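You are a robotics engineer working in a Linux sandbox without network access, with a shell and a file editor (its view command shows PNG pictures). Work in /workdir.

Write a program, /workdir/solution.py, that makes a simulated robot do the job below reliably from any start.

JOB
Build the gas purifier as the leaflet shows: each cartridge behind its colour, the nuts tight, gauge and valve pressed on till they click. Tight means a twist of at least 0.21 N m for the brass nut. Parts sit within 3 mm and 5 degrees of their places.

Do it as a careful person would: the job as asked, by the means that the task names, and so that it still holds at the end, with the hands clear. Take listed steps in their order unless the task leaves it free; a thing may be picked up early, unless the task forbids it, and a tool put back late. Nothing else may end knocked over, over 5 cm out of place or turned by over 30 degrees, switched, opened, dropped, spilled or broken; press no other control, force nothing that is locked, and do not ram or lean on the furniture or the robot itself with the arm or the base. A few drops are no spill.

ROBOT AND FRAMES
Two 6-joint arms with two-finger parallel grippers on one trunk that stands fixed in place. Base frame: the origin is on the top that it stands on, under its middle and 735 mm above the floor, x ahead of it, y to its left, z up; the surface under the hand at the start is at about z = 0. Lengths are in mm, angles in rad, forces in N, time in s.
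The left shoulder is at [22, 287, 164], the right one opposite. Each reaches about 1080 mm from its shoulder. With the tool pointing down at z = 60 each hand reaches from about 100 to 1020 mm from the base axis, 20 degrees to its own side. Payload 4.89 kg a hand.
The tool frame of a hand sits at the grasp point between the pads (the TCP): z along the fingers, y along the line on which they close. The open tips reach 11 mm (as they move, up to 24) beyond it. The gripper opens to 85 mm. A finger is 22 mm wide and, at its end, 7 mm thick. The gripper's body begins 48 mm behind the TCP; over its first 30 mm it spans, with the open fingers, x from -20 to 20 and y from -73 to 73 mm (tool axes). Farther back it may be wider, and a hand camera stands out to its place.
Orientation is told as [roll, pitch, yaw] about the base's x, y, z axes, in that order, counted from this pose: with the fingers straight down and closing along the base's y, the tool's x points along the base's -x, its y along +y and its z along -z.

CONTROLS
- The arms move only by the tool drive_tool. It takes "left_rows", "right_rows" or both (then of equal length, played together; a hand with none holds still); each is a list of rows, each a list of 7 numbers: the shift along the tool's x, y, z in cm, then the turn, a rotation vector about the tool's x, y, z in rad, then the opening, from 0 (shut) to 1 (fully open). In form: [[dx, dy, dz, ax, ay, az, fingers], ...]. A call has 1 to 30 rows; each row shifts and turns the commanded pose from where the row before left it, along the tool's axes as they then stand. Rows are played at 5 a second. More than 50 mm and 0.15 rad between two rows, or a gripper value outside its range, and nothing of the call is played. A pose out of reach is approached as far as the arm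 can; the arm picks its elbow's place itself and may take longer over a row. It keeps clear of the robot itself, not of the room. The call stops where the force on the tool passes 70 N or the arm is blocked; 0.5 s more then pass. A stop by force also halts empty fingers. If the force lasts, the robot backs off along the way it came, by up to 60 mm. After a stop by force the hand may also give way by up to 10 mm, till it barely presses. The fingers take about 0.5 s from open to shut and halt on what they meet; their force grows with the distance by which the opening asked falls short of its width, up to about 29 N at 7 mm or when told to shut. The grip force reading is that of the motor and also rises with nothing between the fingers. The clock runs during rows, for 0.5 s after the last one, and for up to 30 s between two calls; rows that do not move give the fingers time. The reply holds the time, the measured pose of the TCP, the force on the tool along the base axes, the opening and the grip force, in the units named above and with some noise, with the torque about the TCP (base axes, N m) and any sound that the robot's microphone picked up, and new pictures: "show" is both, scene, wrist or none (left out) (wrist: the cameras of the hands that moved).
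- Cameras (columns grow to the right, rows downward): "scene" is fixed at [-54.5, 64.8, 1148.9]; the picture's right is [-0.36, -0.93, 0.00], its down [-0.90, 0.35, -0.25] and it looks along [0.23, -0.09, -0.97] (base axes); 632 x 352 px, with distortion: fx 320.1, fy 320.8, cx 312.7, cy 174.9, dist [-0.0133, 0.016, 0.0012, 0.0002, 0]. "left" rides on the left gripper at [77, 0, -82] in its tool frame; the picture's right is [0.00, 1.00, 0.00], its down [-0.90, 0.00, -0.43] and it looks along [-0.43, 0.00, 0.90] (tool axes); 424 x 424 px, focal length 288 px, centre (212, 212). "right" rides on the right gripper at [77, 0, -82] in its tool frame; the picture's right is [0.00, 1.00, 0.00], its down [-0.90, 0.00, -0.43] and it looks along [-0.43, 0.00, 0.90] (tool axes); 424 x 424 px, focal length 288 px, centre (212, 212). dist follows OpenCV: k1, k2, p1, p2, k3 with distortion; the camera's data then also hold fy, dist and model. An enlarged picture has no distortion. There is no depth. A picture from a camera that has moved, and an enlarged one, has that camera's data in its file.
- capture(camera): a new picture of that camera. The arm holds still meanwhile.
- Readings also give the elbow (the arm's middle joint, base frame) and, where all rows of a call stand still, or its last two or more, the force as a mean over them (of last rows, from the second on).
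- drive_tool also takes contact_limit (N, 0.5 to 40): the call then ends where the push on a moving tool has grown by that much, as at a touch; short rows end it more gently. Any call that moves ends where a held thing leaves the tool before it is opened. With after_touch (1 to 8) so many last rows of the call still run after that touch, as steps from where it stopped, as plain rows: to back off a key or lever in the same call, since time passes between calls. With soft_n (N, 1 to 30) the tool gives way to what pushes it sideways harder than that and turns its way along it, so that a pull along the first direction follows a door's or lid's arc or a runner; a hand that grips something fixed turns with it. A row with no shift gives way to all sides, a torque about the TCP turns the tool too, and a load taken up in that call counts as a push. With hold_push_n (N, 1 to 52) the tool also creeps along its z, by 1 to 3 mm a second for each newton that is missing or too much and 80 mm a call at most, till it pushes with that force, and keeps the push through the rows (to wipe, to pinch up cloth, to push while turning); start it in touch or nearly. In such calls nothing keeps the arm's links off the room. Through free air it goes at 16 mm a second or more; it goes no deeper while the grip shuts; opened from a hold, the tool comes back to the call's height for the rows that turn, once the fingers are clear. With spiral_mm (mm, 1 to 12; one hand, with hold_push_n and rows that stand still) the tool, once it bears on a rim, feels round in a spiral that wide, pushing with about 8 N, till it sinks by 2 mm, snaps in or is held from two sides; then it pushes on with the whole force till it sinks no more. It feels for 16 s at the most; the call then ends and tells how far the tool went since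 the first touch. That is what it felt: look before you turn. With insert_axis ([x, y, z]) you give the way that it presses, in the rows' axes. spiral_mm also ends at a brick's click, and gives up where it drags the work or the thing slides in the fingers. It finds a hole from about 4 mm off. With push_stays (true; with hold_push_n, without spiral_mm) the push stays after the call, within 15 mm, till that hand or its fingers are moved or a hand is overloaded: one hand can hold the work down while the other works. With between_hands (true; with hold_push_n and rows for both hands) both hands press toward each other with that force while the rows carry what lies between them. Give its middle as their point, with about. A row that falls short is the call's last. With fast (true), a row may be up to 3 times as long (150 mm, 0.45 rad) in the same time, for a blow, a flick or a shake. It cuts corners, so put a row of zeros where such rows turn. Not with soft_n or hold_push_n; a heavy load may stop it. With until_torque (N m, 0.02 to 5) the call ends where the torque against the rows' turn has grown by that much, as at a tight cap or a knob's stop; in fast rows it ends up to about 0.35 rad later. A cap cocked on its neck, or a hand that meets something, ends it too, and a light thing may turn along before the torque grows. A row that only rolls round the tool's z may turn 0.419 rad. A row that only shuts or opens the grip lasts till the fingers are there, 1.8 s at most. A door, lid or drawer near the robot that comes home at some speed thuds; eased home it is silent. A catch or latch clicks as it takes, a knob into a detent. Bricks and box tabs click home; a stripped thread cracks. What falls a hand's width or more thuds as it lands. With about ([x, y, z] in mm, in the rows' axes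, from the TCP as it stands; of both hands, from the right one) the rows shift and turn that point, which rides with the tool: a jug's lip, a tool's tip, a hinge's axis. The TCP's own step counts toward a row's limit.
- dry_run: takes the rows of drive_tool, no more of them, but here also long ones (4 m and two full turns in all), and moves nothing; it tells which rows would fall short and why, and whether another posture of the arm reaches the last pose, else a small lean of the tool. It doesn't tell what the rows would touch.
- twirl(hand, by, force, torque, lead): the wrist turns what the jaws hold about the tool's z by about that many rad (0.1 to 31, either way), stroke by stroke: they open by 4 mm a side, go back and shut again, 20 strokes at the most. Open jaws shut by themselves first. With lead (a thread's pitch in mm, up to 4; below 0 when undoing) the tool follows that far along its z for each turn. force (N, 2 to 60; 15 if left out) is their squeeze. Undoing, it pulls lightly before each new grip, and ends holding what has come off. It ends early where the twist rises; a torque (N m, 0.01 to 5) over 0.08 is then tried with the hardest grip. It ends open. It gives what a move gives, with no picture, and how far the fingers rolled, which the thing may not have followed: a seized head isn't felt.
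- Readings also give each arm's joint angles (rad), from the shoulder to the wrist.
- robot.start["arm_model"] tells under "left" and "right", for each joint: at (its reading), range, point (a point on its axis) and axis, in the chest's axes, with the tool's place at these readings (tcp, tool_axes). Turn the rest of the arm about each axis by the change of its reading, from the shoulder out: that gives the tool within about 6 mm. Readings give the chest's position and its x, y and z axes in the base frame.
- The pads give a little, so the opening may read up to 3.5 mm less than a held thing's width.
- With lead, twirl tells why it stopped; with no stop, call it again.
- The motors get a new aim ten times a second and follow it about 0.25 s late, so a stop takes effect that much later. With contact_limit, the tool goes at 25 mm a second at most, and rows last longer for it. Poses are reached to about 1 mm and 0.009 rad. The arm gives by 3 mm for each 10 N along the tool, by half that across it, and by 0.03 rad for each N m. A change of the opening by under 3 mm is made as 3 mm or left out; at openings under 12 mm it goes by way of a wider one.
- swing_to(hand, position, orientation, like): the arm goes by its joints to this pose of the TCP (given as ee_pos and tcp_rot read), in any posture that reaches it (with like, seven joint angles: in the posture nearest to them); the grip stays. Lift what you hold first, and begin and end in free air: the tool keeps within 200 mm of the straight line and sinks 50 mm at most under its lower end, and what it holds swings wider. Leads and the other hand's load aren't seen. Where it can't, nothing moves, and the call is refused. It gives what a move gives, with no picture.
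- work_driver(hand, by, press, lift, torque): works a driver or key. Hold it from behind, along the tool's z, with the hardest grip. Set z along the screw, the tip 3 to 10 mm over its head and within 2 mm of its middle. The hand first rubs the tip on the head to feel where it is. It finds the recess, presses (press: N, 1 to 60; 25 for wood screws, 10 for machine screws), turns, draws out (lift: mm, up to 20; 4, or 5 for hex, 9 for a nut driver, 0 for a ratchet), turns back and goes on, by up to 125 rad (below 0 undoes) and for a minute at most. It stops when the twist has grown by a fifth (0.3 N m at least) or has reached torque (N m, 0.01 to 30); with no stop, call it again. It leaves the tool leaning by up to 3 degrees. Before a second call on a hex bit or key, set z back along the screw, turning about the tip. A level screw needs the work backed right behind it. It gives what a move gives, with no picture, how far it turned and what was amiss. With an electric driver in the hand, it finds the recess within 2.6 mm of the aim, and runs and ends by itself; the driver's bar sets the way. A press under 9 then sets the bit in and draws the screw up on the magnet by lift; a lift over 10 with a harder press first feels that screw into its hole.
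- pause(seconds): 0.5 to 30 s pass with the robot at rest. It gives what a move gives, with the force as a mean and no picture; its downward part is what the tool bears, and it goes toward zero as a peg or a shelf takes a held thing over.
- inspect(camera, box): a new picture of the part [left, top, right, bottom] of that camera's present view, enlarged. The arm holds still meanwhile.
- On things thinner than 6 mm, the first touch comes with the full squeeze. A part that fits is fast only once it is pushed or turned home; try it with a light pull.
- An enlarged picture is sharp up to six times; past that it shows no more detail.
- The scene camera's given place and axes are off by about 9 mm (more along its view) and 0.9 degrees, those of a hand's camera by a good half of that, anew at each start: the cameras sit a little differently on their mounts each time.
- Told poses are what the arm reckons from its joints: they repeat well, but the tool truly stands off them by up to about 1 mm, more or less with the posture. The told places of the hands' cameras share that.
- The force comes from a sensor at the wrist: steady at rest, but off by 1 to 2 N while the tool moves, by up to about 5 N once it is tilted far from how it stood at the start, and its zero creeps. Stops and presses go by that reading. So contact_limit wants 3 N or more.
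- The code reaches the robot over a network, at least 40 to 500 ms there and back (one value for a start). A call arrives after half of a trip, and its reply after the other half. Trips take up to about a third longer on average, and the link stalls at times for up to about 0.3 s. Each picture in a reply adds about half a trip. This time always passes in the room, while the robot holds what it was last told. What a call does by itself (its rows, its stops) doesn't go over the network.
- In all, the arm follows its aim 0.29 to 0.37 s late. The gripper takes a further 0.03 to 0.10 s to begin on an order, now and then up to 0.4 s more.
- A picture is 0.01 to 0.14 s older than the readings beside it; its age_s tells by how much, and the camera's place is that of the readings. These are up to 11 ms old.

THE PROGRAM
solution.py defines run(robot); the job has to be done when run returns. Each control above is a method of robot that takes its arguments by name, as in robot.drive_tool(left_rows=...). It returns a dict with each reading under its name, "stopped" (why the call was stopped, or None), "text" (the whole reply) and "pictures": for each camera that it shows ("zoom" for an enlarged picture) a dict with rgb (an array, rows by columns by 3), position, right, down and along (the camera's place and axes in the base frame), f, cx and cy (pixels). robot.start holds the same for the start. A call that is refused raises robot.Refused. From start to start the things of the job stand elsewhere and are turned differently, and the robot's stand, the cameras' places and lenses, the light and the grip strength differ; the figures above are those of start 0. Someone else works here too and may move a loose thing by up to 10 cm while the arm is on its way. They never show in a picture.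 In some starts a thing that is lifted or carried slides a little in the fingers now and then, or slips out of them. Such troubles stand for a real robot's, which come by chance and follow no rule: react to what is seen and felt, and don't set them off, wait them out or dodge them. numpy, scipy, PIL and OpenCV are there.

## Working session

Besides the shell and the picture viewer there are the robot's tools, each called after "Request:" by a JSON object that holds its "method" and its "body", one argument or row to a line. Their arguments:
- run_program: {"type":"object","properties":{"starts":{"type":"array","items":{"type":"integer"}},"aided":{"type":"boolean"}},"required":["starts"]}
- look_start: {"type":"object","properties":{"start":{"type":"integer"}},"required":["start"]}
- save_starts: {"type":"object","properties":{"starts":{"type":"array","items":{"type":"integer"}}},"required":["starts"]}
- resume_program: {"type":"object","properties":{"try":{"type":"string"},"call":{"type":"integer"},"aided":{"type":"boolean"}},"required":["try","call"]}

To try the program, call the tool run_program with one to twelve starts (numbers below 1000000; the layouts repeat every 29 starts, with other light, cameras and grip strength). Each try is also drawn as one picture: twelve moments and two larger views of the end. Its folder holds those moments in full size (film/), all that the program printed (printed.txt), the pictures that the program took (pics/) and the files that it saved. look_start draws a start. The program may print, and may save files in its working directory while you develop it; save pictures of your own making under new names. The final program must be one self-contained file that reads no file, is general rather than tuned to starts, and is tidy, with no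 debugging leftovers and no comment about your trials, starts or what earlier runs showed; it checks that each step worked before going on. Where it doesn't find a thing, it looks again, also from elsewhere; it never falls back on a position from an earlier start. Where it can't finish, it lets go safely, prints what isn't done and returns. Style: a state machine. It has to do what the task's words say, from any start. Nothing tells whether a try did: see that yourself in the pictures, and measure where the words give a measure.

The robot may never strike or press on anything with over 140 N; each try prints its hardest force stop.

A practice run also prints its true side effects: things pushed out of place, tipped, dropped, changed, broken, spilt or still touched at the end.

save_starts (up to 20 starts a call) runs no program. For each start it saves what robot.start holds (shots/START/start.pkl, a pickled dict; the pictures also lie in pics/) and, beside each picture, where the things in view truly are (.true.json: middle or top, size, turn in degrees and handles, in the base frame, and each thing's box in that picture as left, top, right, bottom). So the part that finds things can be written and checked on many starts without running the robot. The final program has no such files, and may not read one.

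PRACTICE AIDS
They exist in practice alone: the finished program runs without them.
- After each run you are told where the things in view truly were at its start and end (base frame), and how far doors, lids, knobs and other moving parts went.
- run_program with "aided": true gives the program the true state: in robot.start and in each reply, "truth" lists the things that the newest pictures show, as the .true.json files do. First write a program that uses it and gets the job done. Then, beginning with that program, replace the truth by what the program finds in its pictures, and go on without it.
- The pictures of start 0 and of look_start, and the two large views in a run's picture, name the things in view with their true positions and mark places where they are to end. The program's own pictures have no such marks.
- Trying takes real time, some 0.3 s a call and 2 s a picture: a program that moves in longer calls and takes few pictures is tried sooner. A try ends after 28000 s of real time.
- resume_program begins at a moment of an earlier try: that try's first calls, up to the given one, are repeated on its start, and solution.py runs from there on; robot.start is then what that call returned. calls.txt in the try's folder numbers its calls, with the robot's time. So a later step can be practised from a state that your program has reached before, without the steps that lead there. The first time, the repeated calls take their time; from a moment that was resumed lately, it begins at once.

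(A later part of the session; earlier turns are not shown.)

Request:
{"method": "run_program", "body": {
  "starts": [0,1,3,4,7,9,19,20,21,27],
  "aided": true
}}

```text
start 0: the program ran to its end; ended at 1596 s after 635 calls; force stops 0; side effects: none; picture: runs/031_start0/film.png
truly, at the start (base frame, mm): drying cartridge middle [266.0, 184.0, 42.0], turned -132.0 degrees; column sleeve middle [516.0, 293.0, 50.0], turned 25.0 degrees; column lid middle [433.0, -536.0, 11.0], turned 67.0 degrees; oxygen cartridge middle [121.0, 237.0, 42.0], turned -73.0 degrees; column sleeve middle [77.0, 89.0, 50.0], turned -27.0 degrees; column lid middle [277.0, -545.0, 11.0], turned 103.0 degrees; carbon cartridge middle [182.0, 70.0, 42.0], turned -54.0 degrees; column sleeve middle [340.0, 82.0, 50.0], turned -40.0 degrees; column lid middle [49.0, -283.0, 11.0], turned -49.0 degrees; brass nut middle [237.0, -331.0, 9.0], turned 163.0 degrees; brass nut middle [219.0, -415.0, 9.0], turned -115.0 degrees; pressure gauge middle [410.0, -311.0, 18.0], turned 53.0 degrees; relief valve middle [296.0, -439.0, 14.0], turned -75.0 degrees; purifier leaflet middle [593.0, -102.0, 133.0], turned -90.0 degrees; pellet case middle [620.0, -520.0, 9.0], turned -8.0 degrees
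truly, at the end (base frame, mm): drying cartridge middle [304.0, -40.0, 80.0], turned -146.0 degrees; column sleeve middle [304.0, -120.0, 80.0], turned 40.0 degrees; column lid middle [304.0, -120.0, 133.0], turned 157.0 degrees; oxygen cartridge middle [303.0, -120.0, 80.0], turned -163.0 degrees; column sleeve middle [304.0, -201.0, 80.0], turned -58.0 degrees; column lid middle [305.0, -200.0, 133.0], turned -168.0 degrees; carbon cartridge middle [303.0, -200.0, 80.0], turned -99.0 degrees; column sleeve middle [304.0, -39.0, 80.0], turned -39.0 degrees; column lid middle [304.0, -40.0, 133.0], turned -124.0 degrees; brass nut middle [304.0, -120.0, 152.0], turned 147.0 degrees; brass nut middle [304.0, -200.0, 152.0], turned 124.0 degrees; brass nut middle [304.0, -40.0, 152.0], turned 113.0 degrees; pressure gauge middle [240.0, -80.0, 53.0], turned 52.0 degrees; relief valve middle [240.0, -160.0, 55.0], turned 38.0 degrees
truly, parts that move: brown sample box lid flap turns from 90 (shut) to 0 (open) degrees: 0 at the start, 0 to 0 on the way, 0 at the end
carry: the brass nut slipped out of the fingers
carry: the relief valve slipped out of the fingers
The purifier is built.

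start 1: the program ran to its end; ended at 1173 s after 488 calls; force stops 0; side effects: gp nut2 on the floor; picture: runs/031_start1/film.png
truly, at the start (base frame, mm): column sleeve middle [405.0, -104.0, 50.0], turned -95.0 degrees; column lid middle [127.0, -64.0, 11.0], turned 28.0 degrees; oxygen cartridge middle [333.0, 501.0, 42.0], turned 77.0 degrees; column sleeve middle [525.0, 332.0, 50.0], turned -111.0 degrees; column lid middle [264.0, -376.0, 11.0], turned 81.0 degrees; carbon cartridge middle [353.0, 241.0, 42.0], turned -98.0 degrees; column sleeve middle [170.0, 199.0, 50.0], turned 58.0 degrees; column lid middle [142.0, -157.0, 11.0], turned 178.0 degrees; brass nut middle [270.0, -184.0, 9.0], turned 167.0 degrees; brass nut middle [301.0, -277.0, 9.0], turned -60.0 degrees; brass nut middle [156.0, -294.0, 9.0], turned -80.0 degrees; pressure gauge middle [334.0, -194.0, 18.0], turned -154.0 degrees; relief valve middle [461.0, -259.0, 14.0], turned 92.0 degrees; purifier leaflet middle [580.0, 5.0, 133.0], turned -88.0 degrees; strontium ball middle [580.0, 725.0, 27.0], turned 180.0 degrees; strontium ball middle [652.0, 725.0, 27.0], turned 180.0 degrees
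truly, at the end (base frame, mm): drying cartridge middle [304.0, 110.0, 80.0], turned -159.0 degrees; column sleeve middle [304.0, 110.0, 80.0], turned -66.0 degrees; column lid middle [304.0, 110.0, 133.0], turned -2.0 degrees; oxygen cartridge middle [304.0, 30.0, 80.0], turned -133.0 degrees; column sleeve middle [305.0, 30.0, 80.0], turned 144.0 degrees; column lid middle [304.0, 30.0, 133.0], turned 156.0 degrees; carbon cartridge middle [304.0, -50.0, 80.0], turned -113.0 degrees; column sleeve middle [304.0, -50.0, 80.0], turned 13.0 degrees; column lid middle [304.0, -50.0, 134.0], turned -167.0 degrees; brass nut middle [304.0, 30.0, 152.0], turned 147.0 degrees; brass nut middle [304.0, 110.0, 152.0], turned -65.0 degrees; pressure gauge middle [334.0, -194.0, 18.0], turned -154.0 degrees; relief valve middle [461.0, -259.0, 14.0], turned 92.0 degrees
truly, parts that move: brown sample box left lid wing turns from 90 (shut) to 0 (open) degrees: 0 at the start, 0 to 0 on the way, 0 at the end; brown sample box lid turns from 90 (shut) to 0 (open) degrees: 0 at the start, 0 to 0 on the way, 0 at the end; brown sample box left back ear turns from 90 (shut) to 0 (open) degrees: 0 at the start, 0 to 0 on the way, 0 at the end; brown sample box back wall turns from 90 (shut) to 0 (open) degrees: -0 at the start, -0 to -0 on the way, -0 at the end
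carry: the brass nut slipped out of the fingers
thread: the brass nut slipped out of the fingers
Not done: brass nut, relief valve, gauge.

start 3: the program ran to its end; ended at 1398 s after 521 calls; force stops 0; side effects: none; picture: runs/031_start3/film.png
truly, at the start (base frame, mm): drying cartridge middle [350.0, 291.0, 42.0], turned -44.0 degrees; column sleeve middle [146.0, -48.0, 50.0], turned 124.0 degrees; column lid middle [397.0, -125.0, 11.0], turned 170.0 degrees; oxygen cartridge middle [293.0, 318.0, 42.0], turned -102.0 degrees; column sleeve middle [369.0, 179.0, 50.0], turned 75.0 degrees; column lid middle [118.0, -129.0, 11.0], turned -88.0 degrees; carbon cartridge middle [157.0, 122.0, 42.0], turned 64.0 degrees; column sleeve middle [347.0, 383.0, 50.0], turned -7.0 degrees; column lid middle [57.0, -256.0, 11.0], turned 90.0 degrees; brass nut middle [223.0, -219.0, 9.0], turned -105.0 degrees; brass nut middle [339.0, -193.0, 9.0], turned -86.0 degrees; brass nut middle [325.0, -340.0, 9.0], turned -72.0 degrees; pressure gauge middle [317.0, -256.0, 18.0], turned -68.0 degrees; relief valve middle [399.0, -266.0, 20.0], turned -111.0 degrees; purifier leaflet middle [568.0, -131.0, 133.0], turned -83.0 degrees; pellet case middle [620.0, -420.0, 9.0], turned -8.0 degrees
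truly, at the end (base frame, mm): drying cartridge middle [304.0, 61.0, 80.0], turned -59.0 degrees; column sleeve middle [304.0, 60.0, 80.0], turned 155.0 degrees; column lid middle [304.0, -20.0, 133.0], turned 65.0 degrees; oxygen cartridge middle [304.0, -20.0, 80.0], turned -57.0 degrees; column sleeve middle [305.0, -100.0, 80.0], turned 75.0 degrees; column lid middle [304.0, 60.0, 133.0], turned -88.0 degrees; carbon cartridge middle [304.0, -101.0, 80.0], turned 34.0 degrees; column sleeve middle [305.0, -20.0, 80.0], turned -7.0 degrees; column lid middle [304.0, -101.0, 133.0], turned 75.0 degrees; brass nut middle [304.0, -100.0, 152.0], turned -170.0 degrees; brass nut middle [304.0, -20.0, 152.0], turned 161.0 degrees; brass nut middle [304.0, 60.0, 152.0], turned -7.0 degrees; pressure gauge middle [372.0, -385.0, 18.0], turned 29.0 degrees; relief valve middle [240.0, -60.0, 55.0], turned -111.0 degrees; purifier leaflet middle [568.0, -131.0, 133.0], turned -83.0 degrees; pellet case middle [620.0, -420.0, 9.0], turned -8.0 degrees
carry: the gauge slipped out of the fingers
Traceback (most recent call last):
  File "solution.py", line 2547, in run
    try: _run(robot)
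         ~~~~^^^^^^^
  File "solution.py", line 2478, in run
    Job(robot).run()
    ~~~~~~~~~~~~~~^^
  File "solution.py", line 2079, in run
    state = getattr(self, state.name.lower())()
  File "solution.py", line 2571, in _ds
    r=_search(j);T=TRUTH.get('last') or []
  File "solution.py", line 2512, in g
    if name=='search': x=f"target {R(j.searched[-1],0)} last {P(c.loose[-1])} missing {[k.name for k in c.missing()]}"
                                                                ~~~~~~~^^^^
IndexError: list index out of range

start 4: the program ran to its end; ended at 1615 s after 681 calls; force stops 0; side effects: none; picture: runs/031_start4/film.png
truly, at the start (base frame, mm): drying cartridge middle [307.0, 149.0, 42.0], turned -67.0 degrees; column sleeve middle [117.0, 79.0, 50.0], turned -109.0 degrees; column lid middle [398.0, -153.0, 11.0], turned -141.0 degrees; oxygen cartridge middle [167.0, 179.0, 42.0], turned 77.0 degrees; column sleeve middle [409.0, 72.0, 50.0], turned 20.0 degrees; column lid middle [346.0, -389.0, 11.0], turned -162.0 degrees; carbon cartridge middle [216.0, 122.0, 42.0], turned -128.0 degrees; column sleeve middle [501.0, 99.0, 50.0], turned -157.0 degrees; column lid middle [425.0, -452.0, 11.0], turned 4.0 degrees; brass nut middle [197.0, -293.0, 9.0], turned -120.0 degrees; brass nut middle [113.0, -270.0, 9.0], turned -85.0 degrees; brass nut middle [195.0, -467.0, 9.0], turned -138.0 degrees; pressure gauge middle [399.0, -300.0, 18.0], turned -106.0 degrees; relief valve middle [256.0, -325.0, 20.0], turned -96.0 degrees; purifier leaflet middle [565.0, -181.0, 133.0], turned -93.0 degrees
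truly, at the end (base frame, mm): drying cartridge middle [304.0, -39.0, 80.0], turned -82.0 degrees; column sleeve middle [304.0, -200.0, 80.0], turned -30.0 degrees; column lid middle [304.0, -39.0, 133.0], turned 100.0 degrees; oxygen cartridge middle [304.0, -120.0, 80.0], turned 62.0 degrees; column sleeve middle [304.0, -39.0, 80.0], turned 65.0 degrees; column lid middle [304.0, -119.0, 133.0], turned -87.0 degrees; carbon cartridge middle [305.0, -199.0, 80.0], turned -158.0 degrees; column sleeve middle [304.0, -119.0, 80.0], turned -172.0 degrees; column lid middle [304.0, -200.0, 133.0], turned 153.0 degrees; brass nut middle [304.0, -200.0, 152.0], turned 92.0 degrees; brass nut middle [304.0, -120.0, 152.0], turned 5.0 degrees; brass nut middle [304.0, -40.0, 152.0], turned 177.0 degrees; pressure gauge middle [479.0, 48.0, 17.0], turned 165.0 degrees; relief valve middle [417.0, -378.0, 14.0], turned -87.0 degrees
carry: the sleeve slipped out of the fingers
carry: the lid slipped out of the fingers
carry: the brass nut slipped out of the fingers
carry: the gauge slipped out of the fingers
carry: the relief valve slipped out of the fingers
Not done: relief valve, gauge.

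start 7: the program ran to its end; ended at 1390 s after 622 calls; force stops 0; side effects: none; picture: runs/031_start7/film.png
truly, at the start (base frame, mm): drying cartridge middle [357.0, 244.0, 42.0], turned -52.0 degrees; column sleeve middle [185.0, -126.0, 50.0], turned -37.0 degrees; column lid middle [314.0, -439.0, 11.0], turned 116.0 degrees; oxygen cartridge middle [225.0, 259.0, 42.0], turned 30.0 degrees; column sleeve middle [164.0, 90.0, 50.0], turned 41.0 degrees; column lid middle [304.0, -352.0, 11.0], turned -53.0 degrees; carbon cartridge middle [255.0, 84.0, 42.0], turned -5.0 degrees; column sleeve middle [412.0, 168.0, 50.0], turned -9.0 degrees; column lid middle [394.0, -192.0, 11.0], turned 101.0 degrees; brass nut middle [171.0, -262.0, 9.0], turned -15.0 degrees; brass nut middle [238.0, -344.0, 9.0], turned -99.0 degrees; brass nut middle [149.0, -313.0, 9.0], turned -98.0 degrees; pressure gauge middle [361.0, -274.0, 18.0], turned 167.0 degrees; relief valve middle [472.0, -359.0, 14.0], turned 45.0 degrees; purifier leaflet middle [578.0, -81.0, 133.0], turned -89.0 degrees; pellet case middle [620.0, -470.0, 9.0], turned -8.0 degrees
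truly, at the end (base frame, mm): drying cartridge middle [304.0, 10.0, 80.0], turned -81.0 degrees; column sleeve middle [304.0, 11.0, 80.0], turned -37.0 degrees; column lid middle [304.0, 11.0, 133.0], turned -169.0 degrees; oxygen cartridge middle [304.0, -70.0, 80.0], turned 60.0 degrees; column sleeve middle [304.0, -150.0, 80.0], turned 26.0 degrees; column lid middle [303.0, -70.0, 133.0], turned 51.0 degrees; carbon cartridge middle [305.0, -150.0, 80.0], turned -50.0 degrees; column sleeve middle [304.0, -70.0, 80.0], turned 6.0 degrees; column lid middle [305.0, -150.0, 133.0], turned 131.0 degrees; brass nut middle [304.0, -150.0, 152.0], turned -79.0 degrees; brass nut middle [304.0, 10.0, 152.0], turned -117.0 degrees; brass nut middle [304.0, -70.0, 152.0], turned -162.0 degrees; pressure gauge middle [240.0, -30.0, 53.0], turned -178.0 degrees; relief valve middle [240.0, -110.0, 55.0], turned 162.0 degrees
carry: the relief valve slipped out of the fingers
The purifier is built.

start 9: the program ran to its end; ended at 673 s after 329 calls; force stops 0; side effects: gp sleeve0 on the floor; picture: runs/031_start9/film.png
truly, at the start (base frame, mm): drying cartridge middle [192.0, 35.0, 42.0], turned -58.0 degrees; column sleeve middle [73.0, -92.0, 50.0], turned -179.0 degrees; column lid middle [168.0, -34.0, 11.0], turned -21.0 degrees; oxygen cartridge middle [311.0, 265.0, 42.0], turned 56.0 degrees; column sleeve middle [306.0, 90.0, 50.0], turned 54.0 degrees; column lid middle [501.0, -409.0, 11.0], turned -128.0 degrees; carbon cartridge middle [216.0, 96.0, 42.0], turned -83.0 degrees; column sleeve middle [400.0, 26.0, 50.0], turned -168.0 degrees; column lid middle [379.0, -218.0, 11.0], turned -140.0 degrees; brass nut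 middle [118.0, -222.0, 9.0], turned -62.0 degrees; brass nut middle [239.0, -390.0, 9.0], turned -118.0 degrees; brass nut middle [290.0, -477.0, 9.0], turned -125.0 degrees; pressure gauge middle [311.0, -342.0, 18.0], turned -122.0 degrees; relief valve middle [323.0, -409.0, 14.0], turned 163.0 degrees; purifier leaflet middle [575.0, -93.0, 133.0], turned -99.0 degrees; pellet case middle [620.0, -520.0, 9.0], turned -8.0 degrees
truly, at the end (base frame, mm): drying cartridge middle [305.0, -40.0, 80.0], turned -28.0 degrees; column sleeve middle [1258.0, 1912.0, -712.0], turned -92.0 degrees; column lid middle [168.0, -34.0, 11.0], turned -21.0 degrees; oxygen cartridge middle [305.0, -120.0, 80.0], turned 30.0 degrees; column sleeve middle [304.0, -40.0, 80.0], turned 9.0 degrees; column lid middle [501.0, -409.0, 11.0], turned -128.0 degrees; carbon cartridge middle [305.0, -200.0, 80.0], turned -157.0 degrees; column sleeve middle [305.0, -120.0, 80.0], turned -108.0 degrees; column lid middle [379.0, -218.0, 11.0], turned -140.0 degrees; brass nut middle [118.0, -222.0, 9.0], turned -62.0 degrees; brass nut middle [239.0, -390.0, 9.0], turned -118.0 degrees; brass nut middle [290.0, -477.0, 9.0], turned -125.0 degrees; pressure gauge middle [311.0, -342.0, 18.0], turned -122.0 degrees; relief valve middle [323.0, -409.0, 14.0], turned 163.0 degrees
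carry: the oxygen cartridge slipped out of the fingers
carry: the sleeve slipped out of the fingers
Not done: sleeve, lid, lid, lid, brass nut, brass nut, brass nut, relief valve, gauge.

start 19: the program ran to its end; ended at 1482 s after 580 calls; force stops 0; side effects: none; picture: runs/031_start19/film.png
truly, at the start (base frame, mm): drying cartridge middle [183.0, 132.0, 42.0], turned -57.0 degrees; column sleeve middle [180.0, -129.0, 50.0], turned 22.0 degrees; column lid middle [272.0, -277.0, 11.0], turned 87.0 degrees; oxygen cartridge middle [355.0, 208.0, 42.0], turned 23.0 degrees; column sleeve middle [177.0, 201.0, 50.0], turned -156.0 degrees; column lid middle [216.0, -448.0, 11.0], turned -153.0 degrees; carbon cartridge middle [301.0, 183.0, 42.0], turned -71.0 degrees; column sleeve middle [430.0, -35.0, 50.0], turned 77.0 degrees; column lid middle [445.0, -525.0, 11.0], turned -57.0 degrees; brass nut middle [172.0, -211.0, 9.0], turned -70.0 degrees; brass nut middle [146.0, -290.0, 9.0], turned -93.0 degrees; pressure gauge middle [382.0, -301.0, 18.0], turned -67.0 degrees; relief valve middle [408.0, -364.0, 20.0], turned -117.0 degrees; purifier leaflet middle [598.0, 7.0, 133.0], turned -88.0 degrees
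truly, at the end (base frame, mm): drying cartridge middle [304.0, 11.0, 80.0], turned -88.0 degrees; column sleeve middle [304.0, 11.0, 80.0], turned 23.0 degrees; column lid middle [304.0, -149.0, 133.0], turned 87.0 degrees; oxygen cartridge middle [304.0, -71.0, 80.0], turned 8.0 degrees; column sleeve middle [304.0, -70.0, 80.0], turned 159.0 degrees; column lid middle [304.0, 10.0, 133.0], turned -107.0 degrees; carbon cartridge middle [304.0, -151.0, 80.0], turned -71.0 degrees; column sleeve middle [303.0, -150.0, 80.0], turned 91.0 degrees; column lid middle [303.0, -70.0, 133.0], turned -174.0 degrees; brass nut middle [304.0, -70.0, 152.0], turned -91.0 degrees; brass nut middle [304.0, 10.0, 152.0], turned 162.0 degrees; brass nut middle [304.0, -150.0, 152.0], turned 143.0 degrees; pressure gauge middle [240.0, -30.0, 53.0], turned -38.0 degrees; relief valve middle [240.0, -110.0, 55.0], turned -58.0 degrees
truly, parts that move: brown sample box lid flap turns from 90 (shut) to 0 (open) degrees: 0 at the start, 0 to 0 on the way, 0 at the end; brown sample box right lid wing turns from 90 (shut) to 0 (open) degrees: 0 at the start, 0 to 0 on the way, 0 at the end
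carry: the lid slipped out of the fingers
carry: the brass nut slipped out of the fingers
The purifier is built.

start 20: the program ran to its end; ended at 764 s after 391 calls; force stops 0; side effects: none; picture: runs/031_start20/film.png
truly, at the start (base frame, mm): drying cartridge middle [314.0, 270.0, 42.0], turned -60.0 degrees; column sleeve middle [403.0, 3.0, 50.0], turned -81.0 degrees; column lid middle [110.0, -22.0, 11.0], turned -161.0 degrees; oxygen cartridge middle [365.0, 465.0, 42.0], turned 162.0 degrees; column sleeve middle [372.0, 90.0, 50.0], turned 173.0 degrees; column lid middle [110.0, -228.0, 11.0], turned -39.0 degrees; carbon cartridge middle [133.0, 194.0, 42.0], turned -155.0 degrees; column sleeve middle [167.0, 284.0, 50.0], turned 151.0 degrees; column lid middle [381.0, -104.0, 11.0], turned 64.0 degrees; brass nut middle [292.0, -171.0, 9.0], turned -112.0 degrees; brass nut middle [249.0, -256.0, 9.0], turned -100.0 degrees; brass nut middle [199.0, -211.0, 9.0], turned -67.0 degrees; pressure gauge middle [314.0, -260.0, 18.0], turned -71.0 degrees; relief valve middle [445.0, -171.0, 14.0], turned 92.0 degrees; purifier leaflet middle [568.0, 87.0, 133.0], turned -96.0 degrees
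truly, at the end (base frame, mm): drying cartridge middle [304.0, 110.0, 80.0], turned -15.0 degrees; column sleeve middle [304.0, 29.0, 80.0], turned -66.0 degrees; column lid middle [179.0, 12.0, 11.0], turned -169.0 degrees; oxygen cartridge middle [304.0, 29.0, 80.0], turned 71.0 degrees; column sleeve middle [304.0, 109.0, 80.0], turned 143.0 degrees; column lid middle [304.0, 30.0, 134.0], turned -24.0 degrees; carbon cartridge middle [304.0, -50.0, 80.0], turned 160.0 degrees; column sleeve middle [304.0, -51.0, 80.0], turned 121.0 degrees; column lid middle [304.0, 110.0, 134.0], turned -26.0 degrees; brass nut middle [292.0, -171.0, 9.0], turned -112.0 degrees; brass nut middle [249.0, -256.0, 9.0], turned -100.0 degrees; brass nut middle [199.0, -211.0, 9.0], turned -67.0 degrees; pressure gauge middle [314.0, -260.0, 18.0], turned -71.0 degrees; relief valve middle [445.0, -171.0, 14.0], turned 92.0 degrees
carry: the oxygen cartridge slipped out of the fingers
carry: the sleeve slipped out of the fingers
carry: the sleeve has shifted in the fingers
carry: the sleeve has shifted in the fingers
Not done: lid, brass nut, brass nut, brass nut, relief valve, gauge.

start 21: the program ran to its end; ended at 784 s after 323 calls; force stops 0; side effects: none; picture: runs/031_start21/film.png
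truly, at the start (base frame, mm): drying cartridge middle [304.0, 373.0, 42.0], turned -94.0 degrees; column sleeve middle [422.0, 249.0, 50.0], turned 162.0 degrees; column lid middle [147.0, -256.0, 11.0], turned 165.0 degrees; oxygen cartridge middle [296.0, 597.0, 42.0], turned -112.0 degrees; column sleeve middle [164.0, 234.0, 50.0], turned 15.0 degrees; column lid middle [147.0, 106.0, 11.0], turned -86.0 degrees; carbon cartridge middle [212.0, 352.0, 42.0], turned -105.0 degrees; column sleeve middle [374.0, 449.0, 50.0], turned 150.0 degrees; column lid middle [357.0, -320.0, 11.0], turned -48.0 degrees; brass nut middle [161.0, -24.0, 9.0], turned -115.0 degrees; brass nut middle [339.0, -77.0, 9.0], turned 5.0 degrees; brass nut middle [202.0, -106.0, 9.0], turned -52.0 degrees; pressure gauge middle [293.0, -141.0, 18.0], turned -78.0 degrees; relief valve middle [405.0, -63.0, 20.0], turned -117.0 degrees; purifier leaflet middle [585.0, 158.0, 133.0], turned -86.0 degrees; pellet case middle [620.0, -270.0, 9.0], turned -8.0 degrees
truly, at the end (base frame, mm): drying cartridge middle [304.0, 211.0, 80.0], turned 49.0 degrees; column sleeve middle [170.0, 388.0, 23.0], turned 162.0 degrees; column lid middle [147.0, -256.0, 11.0], turned 165.0 degrees; oxygen cartridge middle [303.0, 130.0, 80.0], turned -22.0 degrees; column sleeve middle [305.0, 210.0, 80.0], turned 11.0 degrees; column lid middle [147.0, 106.0, 11.0], turned -86.0 degrees; carbon cartridge middle [303.0, 50.0, 80.0], turned -105.0 degrees; column sleeve middle [304.0, 129.0, 80.0], turned 151.0 degrees; column lid middle [357.0, -320.0, 11.0], turned -48.0 degrees; brass nut middle [161.0, -24.0, 9.0], turned -115.0 degrees; brass nut middle [339.0, -77.0, 9.0], turned 5.0 degrees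; brass nut middle [202.0, -106.0, 9.0], turned -52.0 degrees; pressure gauge middle [293.0, -141.0, 18.0], turned -78.0 degrees; relief valve middle [405.0, -63.0, 20.0], turned -117.0 degrees
carry: the drying cartridge slipped out of the fingers
carry: the sleeve slipped out of the fingers
Not done: sleeve, lid, lid, lid, brass nut, brass nut, brass nut, relief valve, gauge.

start 27: the program ran to its end; ended at 1872 s after 752 calls; force stops 0; side effects: none; picture: runs/031_start27/film.png
truly, at the start (base frame, mm): drying cartridge middle [230.0, 233.0, 42.0], turned -109.0 degrees; column sleeve middle [211.0, 402.0, 50.0], turned -21.0 degrees; column lid middle [401.0, -122.0, 11.0], turned -18.0 degrees; column sleeve middle [415.0, -5.0, 50.0], turned 168.0 degrees; column lid middle [226.0, -260.0, 11.0], turned -161.0 degrees; carbon cartridge middle [124.0, 69.0, 42.0], turned -56.0 degrees; column sleeve middle [364.0, 100.0, 50.0], turned -153.0 degrees; column lid middle [311.0, -489.0, 11.0], turned -108.0 degrees; brass nut middle [294.0, -275.0, 9.0], turned -75.0 degrees; brass nut middle [183.0, -359.0, 9.0], turned 55.0 degrees; pressure gauge middle [432.0, -311.0, 18.0], turned -74.0 degrees; relief valve middle [413.0, -389.0, 14.0], turned 176.0 degrees; purifier leaflet middle [583.0, 9.0, 133.0], turned -91.0 degrees; model leaflet middle [930.0, 391.0, 133.0], turned 180.0 degrees; pellet case middle [620.0, -470.0, 9.0], turned -8.0 degrees
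truly, at the end (base frame, mm): drying cartridge middle [304.0, 10.0, 80.0], turned -93.0 degrees; column sleeve middle [304.0, -71.0, 80.0], turned 99.0 degrees; column lid middle [304.0, 10.0, 133.0], turned -143.0 degrees; oxygen cartridge middle [304.0, -70.0, 80.0], turned 102.0 degrees; column sleeve middle [304.0, -151.0, 80.0], turned -177.0 degrees; column lid middle [304.0, -150.0, 133.0], turned -132.0 degrees; carbon cartridge middle [304.0, -150.0, 80.0], turned -4.0 degrees; column sleeve middle [304.0, 11.0, 80.0], turned -139.0 degrees; brass nut middle [304.0, -70.0, 152.0], turned 161.0 degrees; brass nut middle [304.0, 10.0, 152.0], turned -127.0 degrees; pressure gauge middle [649.0, -304.0, 18.0], turned -159.0 degrees; relief valve middle [455.0, -275.0, 14.0], turned 148.0 degrees
truly, parts that move: brown sample box lid flap turns from 90 (shut) to 0 (open) degrees: 0 at the start, 0 to 0 on the way, 0 at the end
carry: the carbon cartridge slipped out of the fingers
carry: the oxygen cartridge slipped out of the fingers
set_down: the carbon cartridge slipped out of the fingers
carry: the brass nut slipped out of the fingers
grasp: the brass nut slipped out of the fingers
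carry: the gauge slipped out of the fingers
carry: the relief valve slipped out of the fingers
Not done: relief valve, gauge.
```

```bash
cd /workdir && cat > dev/drops.sh <<'EOF'
#!/bin/sh
# usage: drops.sh run  -> what followed each drop
awk '/DROP|TROUBLE/{on=1;n=0} on{ if($0 !~ /measure_held|feel |align>|release>|grasp>CARRY|drive_tool|twirl/){ if($0 ~ /search>|truth/){n++; if(n>6) next}; print substr($0,1,215)} } /verify>CHOOSE/{on=0}' runs/$1/log.txt | grep -v "^       s[0-9]* measure_seated"
EOF
chmod +x dev/drops.sh; for s in 1 4 20 21; do echo "=== $s"; dev/drops.sh 031_start$s; done
```

```text
=== 1
   DROP nut 4 [304.1, -49.6, 251.3]
416 t1005 carry TROUBLE the brass nut slipped out of the fingers
418 t1009 s111 recover>RELEASE cpu0 
420 t1011 s111 verify>CHOOSE cpu1 
446 t1056 thread TROUBLE the brass nut slipped out of the fingers
447 t1059 s121 recover>RELEASE cpu0 
449 t1062 s121 verify>CHOOSE cpu1 
=== 4
   DROP sleeve 2 [216.1, 31.5, 260.5]
162 t312 carry TROUBLE the sleeve slipped out of the fingers
164 t315 s55 recover>CHOOSE cpu0 
165 t317 s55 choose>SEARCH cpu0 
165 t317 s55 search>CHOOSE cpu1 target [216.0, 32.0, 25.0] last sleeve[96.0, 116.6, 23.5][-0.707, 0.707, 0.0] missing []
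      truth [('sleeve', [54.0, 161.0, 24.0], 90)]
169 t322 s57 choose>APPROACH cpu3 #6 sleeve[409.5, 72.7, 0.0] right park 0.47 pick z[0.0, 0.0, -1.0] r40/31 -> (0.0, 80.0)
       s57 measure_resting d[-1.2, 0.2, 0.0] ax[0.0, 0.0, 0.0] sh0.27 err [0.5, 0.7, 0.0] tilt 0 | err [-0.7, 0.9, 0.0] tilt 0
       s58 measure_resting d[0.1, -0.3, 0.0] ax[0.0, 0.0, 0.0] sh0.27 err [-0.7, 0.9, 0.0] tilt 0 | err [-0.7, 0.6, 0.0] tilt 0
169 t322 s57 approach>GRASP cpu1 sleeve[408.3, 72.6, 0.0]
183 t343 s60 carry>ALIGN cpu1 sleeve[-0.1, 0.0, 90.5][0.001, 0.0, -1.0] open 46.6
186 t347 s61 lower>RELEASE cpu1 sleeve[303.8, -39.2, 30.2] F[0.0, -0.3, 0.3]
191 t360 s62 verify>CHOOSE cpu0 
   DROP lid 5 [325.6, -218.6, 226.0]
333 t577 carry TROUBLE the lid slipped out of the fingers
335 t581 s94 recover>CHOOSE cpu0 
337 t583 s94 choose>SEARCH cpu0 
337 t583 s94 search>CHOOSE cpu1 target [326.0, -219.0, 25.0] last lid[369.0, -334.6, 25.0][-0.383, -0.924, 0.0] missing []
      truth [('lid', [364.0, -342.0, 25.0], 90), ('gauge', [391.0, -286.0, 18.0], 0)]
341 t588 s96 choose>APPROACH cpu1 #14 lid[369.0, -334.6, 25.0][-0.383, -0.924, 0.0] right park -1.10 pick z[0.2, 0.48, -0.85] r16/14 -> lid[360.0, -460.0, 0.0]
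       s96 measure_resting d[-3.1, 3.0, 0.0] ax[0.164, -0.052, 0.0] sh0.21 err [1.0, -2.3, 0.0] tilt 90 | err [-0.4, 0.2, 0.0] tilt 90
       s97 measure_resting d[-0.0, -0.2, 0.0] ax[-0.014, 0.003, 0.0] sh0.53 err [-0.4, 0.2, 0.0] tilt 90 | err [-0.5, -0.0, 0.0] tilt 90
341 t588 s96 approach>GRASP cpu2 lid[365.9, -331.8, 25.0][-0.233, -0.973, 0.0]
355 t610 s99 carry>SET_DOWN cpu1 lid[-12.0, 0.0, 23.4][0.849, 0.0, -0.528] open 49.2
357 t615 s100 set_down>CHOOSE cpu0 
361 t624 s100 choose>APPROACH cpu0 #15 lid[359.3, -459.9, 0.0] right park -1.10 pick z[0.0, 0.0, -1.0] r40/33 -> (0.0, -80.0)
       s100 measure_resting d[-0.3, -0.3, 0.0] ax[0.0, 0.0, 0.0] sh0.30 err [0.3, 1.1, -0.5] tilt 0 | err [0.0, 0.8, -0.5] tilt 0
       s101 measure_resting d[-0.2, -0.0, 0.0] ax[0.0, 0.0, 0.0] sh0.15 err [0.0, 0.8, -0.5] tilt 0 | err [-0.2, 0.8, -0.5] tilt 0
361 t624 s100 approach>GRASP cpu2 lid[358.8, -460.2, 0.0]
372 t641 s103 carry>ALIGN cpu1 lid[-0.2, 0.0, 26.4][0.004, 0.0, -1.0] open 50.0
378 t648 s104 lower>RELEASE cpu1 lid[304.4, -200.1, 123.4][0.012, 0.014, 1.0] F[0.2, -0.6, 0.3]
382 t657 s105 verify>CHOOSE cpu0 
   DROP nut 2 [363.9, -460.1, 150.4]
397 t676 carry TROUBLE the brass nut slipped out of the fingers
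399 t680 s109 recover>CHOOSE cpu0 
401 t682 s109 choose>SEARCH cpu0 
401 t682 s109 search>CHOOSE cpu1 target [364.0, -460.0, 25.0] last nut[240.7, -463.3, 0.0] missing []
      truth [('nut', [241.0, -464.0, 9.0], 0), ('gauge', [391.0, -286.0, 18.0], 0)]
405 t687 s111 choose>APPROACH cpu2 #18 nut[240.7, -463.3, 0.0] right park -1.10 pick z[-0.25, 0.0, -0.97] r14/40 -> nut[360.0, -460.0, 0.0]
       s111 measure_resting d[-0.4, -0.1, 0.0] ax[0.0, 0.0, 0.0] sh0.40 err [-0.3, 0.7, -0.5] tilt 0 | err [-0.7, 0.6, -0.5] tilt 0
       s112 measure_resting d[-0.2, 0.3, 0.0] ax[0.0, 0.0, 0.0] sh0.28 err [-0.7, 0.6, -0.5] tilt 0 | err [-0.8, 0.9, -0.5] tilt 0
405 t687 s111 approach>GRASP cpu3 nut[240.2, -463.1, 0.0]
417 t707 s114 carry>SET_DOWN cpu1 nut[-9.5, 0.0, 28.1][0.258, 0.0, -0.966] open 27.8
419 t711 s115 set_down>CHOOSE cpu0 
423 t720 s115 choose>APPROACH cpu0 #19 nut[360.0, -460.5, 0.0] right park -1.10 pick z[0.0, 0.0, -1.0] r40/25 -> (0.0, 80.0)
       s115 measure_resting d[0.1, 0.7, 0.0] ax[0.0, 0.0, 0.0] sh0.33 err [-0.0, -0.5, -0.5] tilt 0 | err [0.1, 0.2, -0.5] tilt 0
       s116 measure_resting d[-0.2, -0.1, 0.0] ax[0.0, 0.0, 0.0] sh0.36 err [0.1, 0.2, -0.5] tilt 0 | err [-0.1, 0.1, -0.5] tilt 0
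423 t720 s115 approach>GRASP cpu2 nut[359.9, -459.9, 0.0]
438 t737 s118 carry>ALIGN cpu0 nut[0.5, 0.0, 27.4][-0.012, 0.0, -1.0] open 27.8
444 t746 s119 lower>THREAD cpu1 nut[304.0, -40.0, 150.9] F[-1.4, -0.8, -0.6]
446 t748 s120 thread>TIGHTEN cpu0 nut[303.8, -39.7, 150.4] F[-3.7, -3.4, -0.5]
453 t759 s120 tighten>RELEASE cpu0 
469 t938 s120 verify>CHOOSE cpu0 
   DROP gauge 5 [281.1, -110.2, 233.8]
618 t1474 carry TROUBLE the gauge slipped out of the fingers
620 t1478 s147 recover>CHOOSE cpu0 
622 t1480 s147 choose>SEARCH cpu0 
622 t1480 s147 search>CHOOSE cpu0 target [281.0, -110.0, 25.0] last valve[254.3, -324.0, 0.0] missing ['gauge']
      truth [('gauge', [479.0, 48.0, 17.0], 67), ('valve', [256.0, -325.0, 20.0], 0)]
624 t1482 s148 choose>SEARCH cpu0 
624 t1482 s148 search>CHOOSE cpu0 target [281.0, -110.0, 25.0] last valve[254.3, -324.0, 0.0] missing ['gauge']
      truth [('gauge', [479.0, 48.0, 17.0], 67), ('valve', [256.0, -325.0, 20.0], 0)]
626 t1484 s149 choose>SEARCH cpu0 
626 t1484 s149 search>CHOOSE cpu0 target [384.0, -56.0, 25.0] last valve[254.3, -324.0, 0.0] missing ['gauge']
      truth [('gauge', [479.0, 48.0, 17.0], 67), ('valve', [256.0, -325.0, 20.0], 0)]
628 t1487 s150 choose>SEARCH cpu0 
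630 t1493 s151 choose>SEARCH cpu0 
632 t1500 s152 choose>SEARCH cpu0 
634 t1504 s153 choose>SEARCH cpu0 
636 t1507 s154 choose>SEARCH cpu0 
638 t1512 s155 choose>SEARCH cpu0 
640 t1518 s156 choose>SEARCH cpu0 
643 t1528 s157 choose>SEARCH cpu0 
646 t1538 s158 choose>SEARCH cpu0 
648 t1543 s159 choose>SEARCH cpu0 
651 t1553 s160 choose>SEARCH cpu0 
653 t1560 s161 choose>SEARCH cpu0 
658 t1575 s163 choose>SEARCH cpu0 
660 t1583 s164 choose>APPROACH cpu2 #42 valve[254.3, -324.0, 0.0] right park -1.10 pick z[-0.25, 0.0, -0.97] r26/40 -> valve[360.0, -440.0, 0.0]
       s164 measure_resting d[1.0, -1.0, 0.0] ax[0.0, 0.0, 0.0] sh0.27 err [-1.7, 1.0, 0.0] tilt 0 | err [-0.7, -0.0, 0.0] tilt 0
       s165 measure_resting d[0.3, 0.2, 0.0] ax[0.0, 0.0, 0.0] sh0.24 err [-0.7, -0.0, 0.0] tilt 0 | err [-0.4, 0.1, 0.0] tilt 0
660 t1583 s164 approach>GRASP cpu2 valve[255.6, -324.9, 0.0]
   DROP valve 0 [319.9, -379.3, 171.0]
677 t1608 carry TROUBLE the relief valve slipped out of the fingers
679 t1610 s167 recover>CHOOSE cpu0 
680 t1612 s167 choose>WITHDRAW cpu0 
680 t1612 s167 withdraw>DONE cpu0 
rss 288 cpu 183
=== 20
   DROP cartridge 17 [313.4, 52.8, 258.4]
110 t261 carry TROUBLE the oxygen cartridge slipped out of the fingers
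112 t268 s42 recover>RELEASE cpu0 
114 t271 s42 verify>CHOOSE cpu1 
   DROP sleeve 0 [373.1, 87.9, 287.0]
205 t429 carry TROUBLE the sleeve slipped out of the fingers
207 t432 s66 recover>CHOOSE cpu0 
209 t434 s66 choose>SEARCH cpu0 
209 t434 s66 search>CHOOSE cpu1 target [373.0, 88.0, 25.0] last sleeve[374.5, 89.5, 0.0] missing []
      truth [('sleeve', [374.0, 88.0, 50.0], 0)]
213 t439 s68 choose>APPROACH cpu0 #9 sleeve[374.5, 89.5, 0.0] right park 0.55 pick z[0.0, 0.0, -1.0] r26/31 -> (0.0, 80.0)
       s68 measure_resting d[-0.5, -2.0, 0.0] ax[0.0, 0.0, 0.0] sh0.49 err [0.5, 1.5, 0.0] tilt 0 | err [0.0, -0.5, 0.0] tilt 0
       s69 measure_resting d[-0.3, -0.2, 0.0] ax[0.0, 0.0, 0.0] sh0.37 err [0.0, -0.5, 0.0] tilt 0 | err [-0.3, -0.7, 0.0] tilt 0
213 t439 s68 approach>GRASP cpu1 sleeve[373.7, 87.3, 0.0]
226 t460 s71 carry>ALIGN cpu1 sleeve[-0.4, 0.0, 90.2][0.004, 0.0, -1.0] open 46.4
230 t466 s72 lower>RELEASE cpu1 sleeve[304.4, 109.5, 30.0] F[-0.5, 0.9, 0.4]
235 t480 s73 verify>CHOOSE cpu0 
275 t539 carry TROUBLE the sleeve has shifted in the fingers
277 t542 s84 recover>CARRY cpu0 
278 t544 s84 carry>SET_DOWN cpu1 sleeve[-0.1, 0.0, 90.5][0.003, 0.0, -1.0] open 46.8
280 t547 s85 set_down>CHOOSE cpu0 
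284 t558 s85 choose>APPROACH cpu0 #12 sleeve[167.2, 284.1, -0.0] right park 0.55 pick z[0.0, 0.0, -1.0] r36/40 -> (0.0, -80.0)
       s85 measure_resting d[-0.3, -0.2, 0.0] ax[0.0, 0.0, 0.0] sh0.50 err [0.2, 0.1, 0.0] tilt 0 | err [-0.1, -0.2, 0.0] tilt 0
       s86 measure_resting d[-0.1, -0.1, 0.0] ax[0.0, 0.0, 0.0] sh0.54 err [-0.1, -0.2, 0.0] tilt 0 | err [-0.1, -0.3, 0.0] tilt 0
284 t558 s85 approach>GRASP cpu1 sleeve[166.9, 283.7, 0.0]
298 t576 carry TROUBLE the sleeve has shifted in the fingers
300 t579 s89 recover>CARRY cpu0 
301 t581 s89 carry>SET_DOWN cpu1 sleeve[-0.0, 0.0, 89.5][0.003, 0.0, -1.0] open 46.8
303 t584 s90 set_down>CHOOSE cpu0 
307 t595 s90 choose>APPROACH cpu0 #13 sleeve[167.8, 284.0, -0.0] right park 0.55 pick z[0.0, 0.0, -1.0] r25/40 -> (0.0, -80.0)
       s90 measure_resting d[0.1, -0.7, 0.0] ax[0.0, 0.0, 0.0] sh0.52 err [-0.2, -0.0, 0.0] tilt 0 | err [-0.1, -0.7, 0.0] tilt 0
       s91 measure_resting d[-0.1, -0.1, 0.0] ax[0.0, 0.0, 0.0] sh0.52 err [-0.1, -0.7, 0.0] tilt 0 | err [-0.2, -0.9, 0.0] tilt 0
307 t595 s90 approach>GRASP cpu1 sleeve[167.8, 283.1, 0.0]
321 t613 s93 carry>ALIGN cpu1 sleeve[-0.4, 0.0, 90.6][0.007, 0.0, -1.0] open 46.8
325 t619 s94 lower>RELEASE cpu1 sleeve[304.1, -50.4, 30.0] F[0.6, 1.9, 0.4]
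330 t633 s95 verify>CHOOSE cpu0 
=== 21
   DROP cartridge 2 [304.5, 218.2, 255.3]
114 t298 carry TROUBLE the drying cartridge slipped out of the fingers
116 t301 s42 recover>RELEASE cpu0 
118 t304 s42 verify>CHOOSE cpu1 
286 t680 carry TROUBLE the sleeve slipped out of the fingers
287 t682 s86 recover>CHOOSE cpu0 
288 t684 s86 choose>SEARCH cpu0 
288 t684 s86 search>CHOOSE cpu0 target [353.0, 181.0, 25.0] last valve[405.5, -62.3, 0.0] missing ['sleeve']
      truth [('sleeve', [170.0, 388.0, 23.0], 90), ('valve', [405.0, -63.0, 20.0], 0)]
290 t686 s87 choose>SEARCH cpu0 
290 t686 s87 search>CHOOSE cpu0 target [353.0, 181.0, 25.0] last valve[405.5, -62.3, 0.0] missing ['sleeve']
      truth [('sleeve', [170.0, 388.0, 23.0], 90), ('valve', [405.0, -63.0, 20.0], 0)]
292 t691 s88 choose>SEARCH cpu0 
292 t691 s88 search>CHOOSE cpu0 target [480.0, 264.0, 25.0] last valve[405.5, -62.3, 0.0] missing ['sleeve']
      truth [('sleeve', [170.0, 388.0, 23.0], 90), ('valve', [405.0, -63.0, 20.0], 0)]
294 t695 s89 choose>SEARCH cpu0 
299 t710 s91 choose>APPROACH cpu3 #21 sleeve[374.5, 449.7, 0.0] right park 0.28 pick z[0.0, 0.25, -0.97] r40/37 -> (0.0, 0.0)
       s91 measure_resting d[0.0, -1.1, 0.0] ax[0.0, 0.0, 0.0] sh0.34 err [0.5, 0.7, 0.0] tilt 0 | err [0.5, -0.4, 0.0] tilt 0
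       s92 measure_resting d[0.0, 0.0, 0.0] ax[0.0, 0.0, 0.0] sh0.27 err [0.5, -0.4, 0.0] tilt 0 | err [0.5, -0.4, 0.0] tilt 0
299 t710 s91 approach>GRASP cpu1 sleeve[374.5, 448.6, 0.0]
311 t734 s94 carry>ALIGN cpu1 sleeve[-21.3, 0.0, 87.5][0.251, 0.0, -0.968] open 46.8
315 t741 s95 lower>RELEASE cpu1 sleeve[304.2, 128.5, 30.3] F[0.5, 0.5, 0.9]
320 t756 s96 verify>CHOOSE cpu0 
```

```bash
cd /workdir && tail -32 runs/031_start1/log.txt | cut -c1-230 | grep -v choose; echo; tail -5 runs/031_start20/log.txt | cut -c1-200; grep -n "lid" runs/031_start20/log.txt | cut -c1-200 | tail -14; sed -n '/^268\|^26[0-9] t/,/^278/p' runs/031_start20/log.txt | cut -c1-200; tail -8 runs/031_start21/log.txt | cut -c1-200; grep "^294" runs/031_start21/log.txt | cut -c1-200
```

```text
463 t1089 s128 search>CHOOSE cpu1 target [352.0, 168.0, 25.0] last valve[460.0, -238.5, 11.5][-0.0, -0.995, 0.1] missing ['brass nut']
      truth [('nut', [1567.0, -394.0, -721.0], 90), ('valve', [461.0, -259.0, 14.0], 84)]
465 t1095 s129 search>CHOOSE cpu1 target [64.0, 40.0, 25.0] last valve[460.0, -238.5, 11.5][-0.0, -0.995, 0.1] missing ['brass nut']
      truth [('nut', [1567.0, -394.0, -721.0], 90), ('valve', [461.0, -259.0, 14.0], 84)]
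468 t1108 s130 search>CHOOSE cpu0 target [192.0, 200.0, 25.0] last valve[460.0, -238.5, 11.5][-0.0, -0.995, 0.1] missing ['brass nut']
      truth [('nut', [1567.0, -394.0, -721.0], 90), ('valve', [461.0, -259.0, 14.0], 84)]
471 t1118 s131 search>CHOOSE cpu1 target [512.0, -248.0, 25.0] last valve[460.0, -238.5, 11.5][-0.0, -0.995, 0.1] missing ['brass nut']
      truth [('nut', [1567.0, -394.0, -721.0], 90), ('valve', [461.0, -259.0, 14.0], 84)]
473 t1124 s132 search>CHOOSE cpu1 target [128.0, -344.0, 25.0] last valve[460.0, -238.5, 11.5][-0.0, -0.995, 0.1] missing ['brass nut']
      truth [('nut', [1567.0, -394.0, -721.0], 90), ('valve', [461.0, -259.0, 14.0], 84)]
475 t1129 s133 search>CHOOSE cpu1 target [640.0, -216.0, 25.0] last valve[460.0, -238.5, 11.5][-0.0, -0.995, 0.1] missing ['brass nut']
      truth [('nut', [1567.0, -394.0, -721.0], 90), ('valve', [461.0, -259.0, 14.0], 84)]
477 t1135 s134 search>CHOOSE cpu2 target [699.0, -460.0, 8.0] last valve[460.0, -238.5, 11.5][-0.0, -0.995, 0.1] missing ['brass nut']
      truth [('nut', [1567.0, -394.0, -721.0], 90), ('valve', [461.0, -259.0, 14.0], 84), ('wing', [792.0, -515.0, 2.0], None), ('lid', [795.0, -420.0, 2.0], None)]
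479 t1139 s135 search>CHOOSE cpu2 target [878.0, -528.0, 8.0] last valve[460.0, -238.5, 11.5][-0.0, -0.995, 0.1] missing ['brass nut']
      truth [('nut', [1567.0, -394.0, -721.0], 90), ('valve', [461.0, -259.0, 14.0], 84), ('wing', [792.0, -515.0, 2.0], None)]
482 t1149 s136 search>CHOOSE cpu0 target [512.0, 264.0, 25.0] last valve[460.0, -238.5, 11.5][-0.0, -0.995, 0.1] missing ['brass nut']
      truth [('nut', [1567.0, -394.0, -721.0], 90), ('valve', [461.0, -259.0, 14.0], 84)]
485 t1158 s137 search>CHOOSE cpu3 target [757.0, -522.0, 8.0] last valve[460.0, -238.5, 11.5][-0.0, -0.995, 0.1] missing ['brass nut']
      truth [('nut', [1567.0, -394.0, -721.0], 90), ('valve', [461.0, -259.0, 14.0], 84), ('lid', [795.0, -420.0, 2.0], None)]
487 t1167 s138 withdraw>DONE cpu0 
rss 288 cpu 145

       s110 measure_seated d[-0.3, -0.5, 0.6] ax[0.0, 0.0, 0.0] sh0.85 err [-0.1, -0.1, -1.6] tilt 0 | err [-0.4, -0.7, -1.0] tilt 0
388 t730 s110 verify>CHOOSE cpu0 
390 t732 s111 choose>WITHDRAW cpu25 
390 t732 s111 withdraw>DONE cpu0 
rss 285 cpu 150
150:332 t634 s96 choose>APPROACH cpu0 #14 lid[379.8, -104.9, 0.0] right park 0.55 pick z[0.0, 0.0, -1.0] r24/40 -> (0.0, 80.0)
153:332 t634 s96 approach>GRASP cpu2 lid[381.0, -104.2, 0.0]
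154:337 t643 s98 grasp>CARRY cpu0 lid[-0.3, 0.0, 25.7][0.0, 0.0, -1.0] open 48.8
156:349 t659 s99 carry>ALIGN cpu0 lid[-0.3, 0.0, 25.8][-0.001, 0.0, -1.0] open 48.8
158:       feel True lid[303.6, 110.0, 123.1] [0.5, 0.5, 1.1]
160:354 t668 s100 lower>RELEASE cpu1 lid[303.6, 109.9, 123.2] F[0.5, 0.5, 1.1]
164:360 t679 s102 choose>APPROACH cpu2 #15 lid[109.2, -23.1, 0.0] right park 0.55 pick z[-0.25, 0.0, -0.97] r11/34 -> (0.0, 0.0)
167:360 t679 s102 approach>CHOOSE cpu2 lid[109.8, -22.5, 0.0] lost [] last lid[189.6, -5.1, 25.0][-0.383, 0.924, 0.0]
168:367 t692 s105 choose>APPROACH cpu1 #16 lid[109.4, -229.2, 0.0] right park 0.55 pick z[-0.0, -0.25, -0.97] r28/39 -> (0.0, 0.0)
171:367 t692 s105 approach>GRASP cpu2 lid[110.3, -228.1, 0.0]
172:372 t703 s107 grasp>CARRY cpu0 lid[-3.3, -0.0, 26.2][0.247, -0.0, -0.969] open 49.7
174:381 t716 s108 carry>ALIGN cpu1 lid[-3.3, 0.0, 26.2][0.245, 0.0, -0.97] open 49.7
176:       feel True lid[303.9, 29.5, 123.4] [0.3, 0.4, 0.5]
178:384 t721 s109 lower>RELEASE cpu1 lid[303.8, 29.6, 123.3] F[0.3, 0.4, 0.5]
261 t520 s80 choose>APPROACH cpu0 #11 sleeve[165.8, 283.3, 0.0] right park 0.55 pick z[0.0, 0.0, -1.0] r36/40 -> (0.0, -80.0)
       s80 measure_resting d[0.7, 0.2, 0.0] ax[0.0, 0.0, 0.0] sh0.49 err [-1.2, -0.7, 0.0] tilt 0 | err [-0.5, -0.5, 0.0] tilt 0
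       s81 measure_resting d[0.3, -0.1, 0.0] ax[0.0, 0.0, 0.0] sh0.56 err [-0.5, -0.5, 0.0] tilt 0 | err [-0.2, -0.6, 0.0] tilt 0
261 t520 s80 approach>GRASP cpu1 sleeve[166.8, 283.4, 0.0]
266 t525 s82 grasp>CARRY cpu0 sleeve[0.1, 0.0, 90.5][-0.0, -0.0, -1.0] open 46.8
       s83 measure_held None sh1.0 err [-0.1, -0.1, 0.4] tilt 1 | 
275 t539 carry TROUBLE the sleeve has shifted in the fingers
277 t542 s84 recover>CARRY cpu0 
       s84 measure_held d[-0.1, 0.1, -0.0] ax[0.001, -0.002, 0.0] sh1.0 err [0.1, -0.2, 0.4] tilt 0 | err [0.0, -0.0, 0.4] tilt 0
278 t544 s84 carry>SET_DOWN cpu1 sleeve[-0.1, 0.0, 90.5][0.003, 0.0, -1.0] open 46.8
       s95 measure_held d[-0.0, -0.2, -0.3] ax[0.0, 0.002, 0.0] sh1.0 err [0.2, -0.3, 0.5] tilt 0 | err [0.2, -0.5, 0.3] tilt 0
315 t741 s95 lower>RELEASE cpu1 sleeve[304.2, 128.5, 30.3] F[0.5, 0.5, 0.9]
318 t751 s96 release>VERIFY cpu0 
       s96 measure_seated d[-0.3, -0.7, 0.8] ax[0.0, 0.0, 0.0] sh0.69 err [-0.5, 0.6, -0.9] tilt 0 | err [-0.8, -0.1, -0.2] tilt 0
320 t756 s96 verify>CHOOSE cpu0 
322 t758 s97 choose>WITHDRAW cpu21 
322 t758 s97 withdraw>DONE cpu0 
rss 281 cpu 160
294 t695 s89 choose>SEARCH cpu0 
294 t695 s89 search>CHOOSE cpu1 target [159.0, 440.0, 24.0] last sleeve[152.2, 349.8, 23.5][0.383, 0.924, 0.0] missing []
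```

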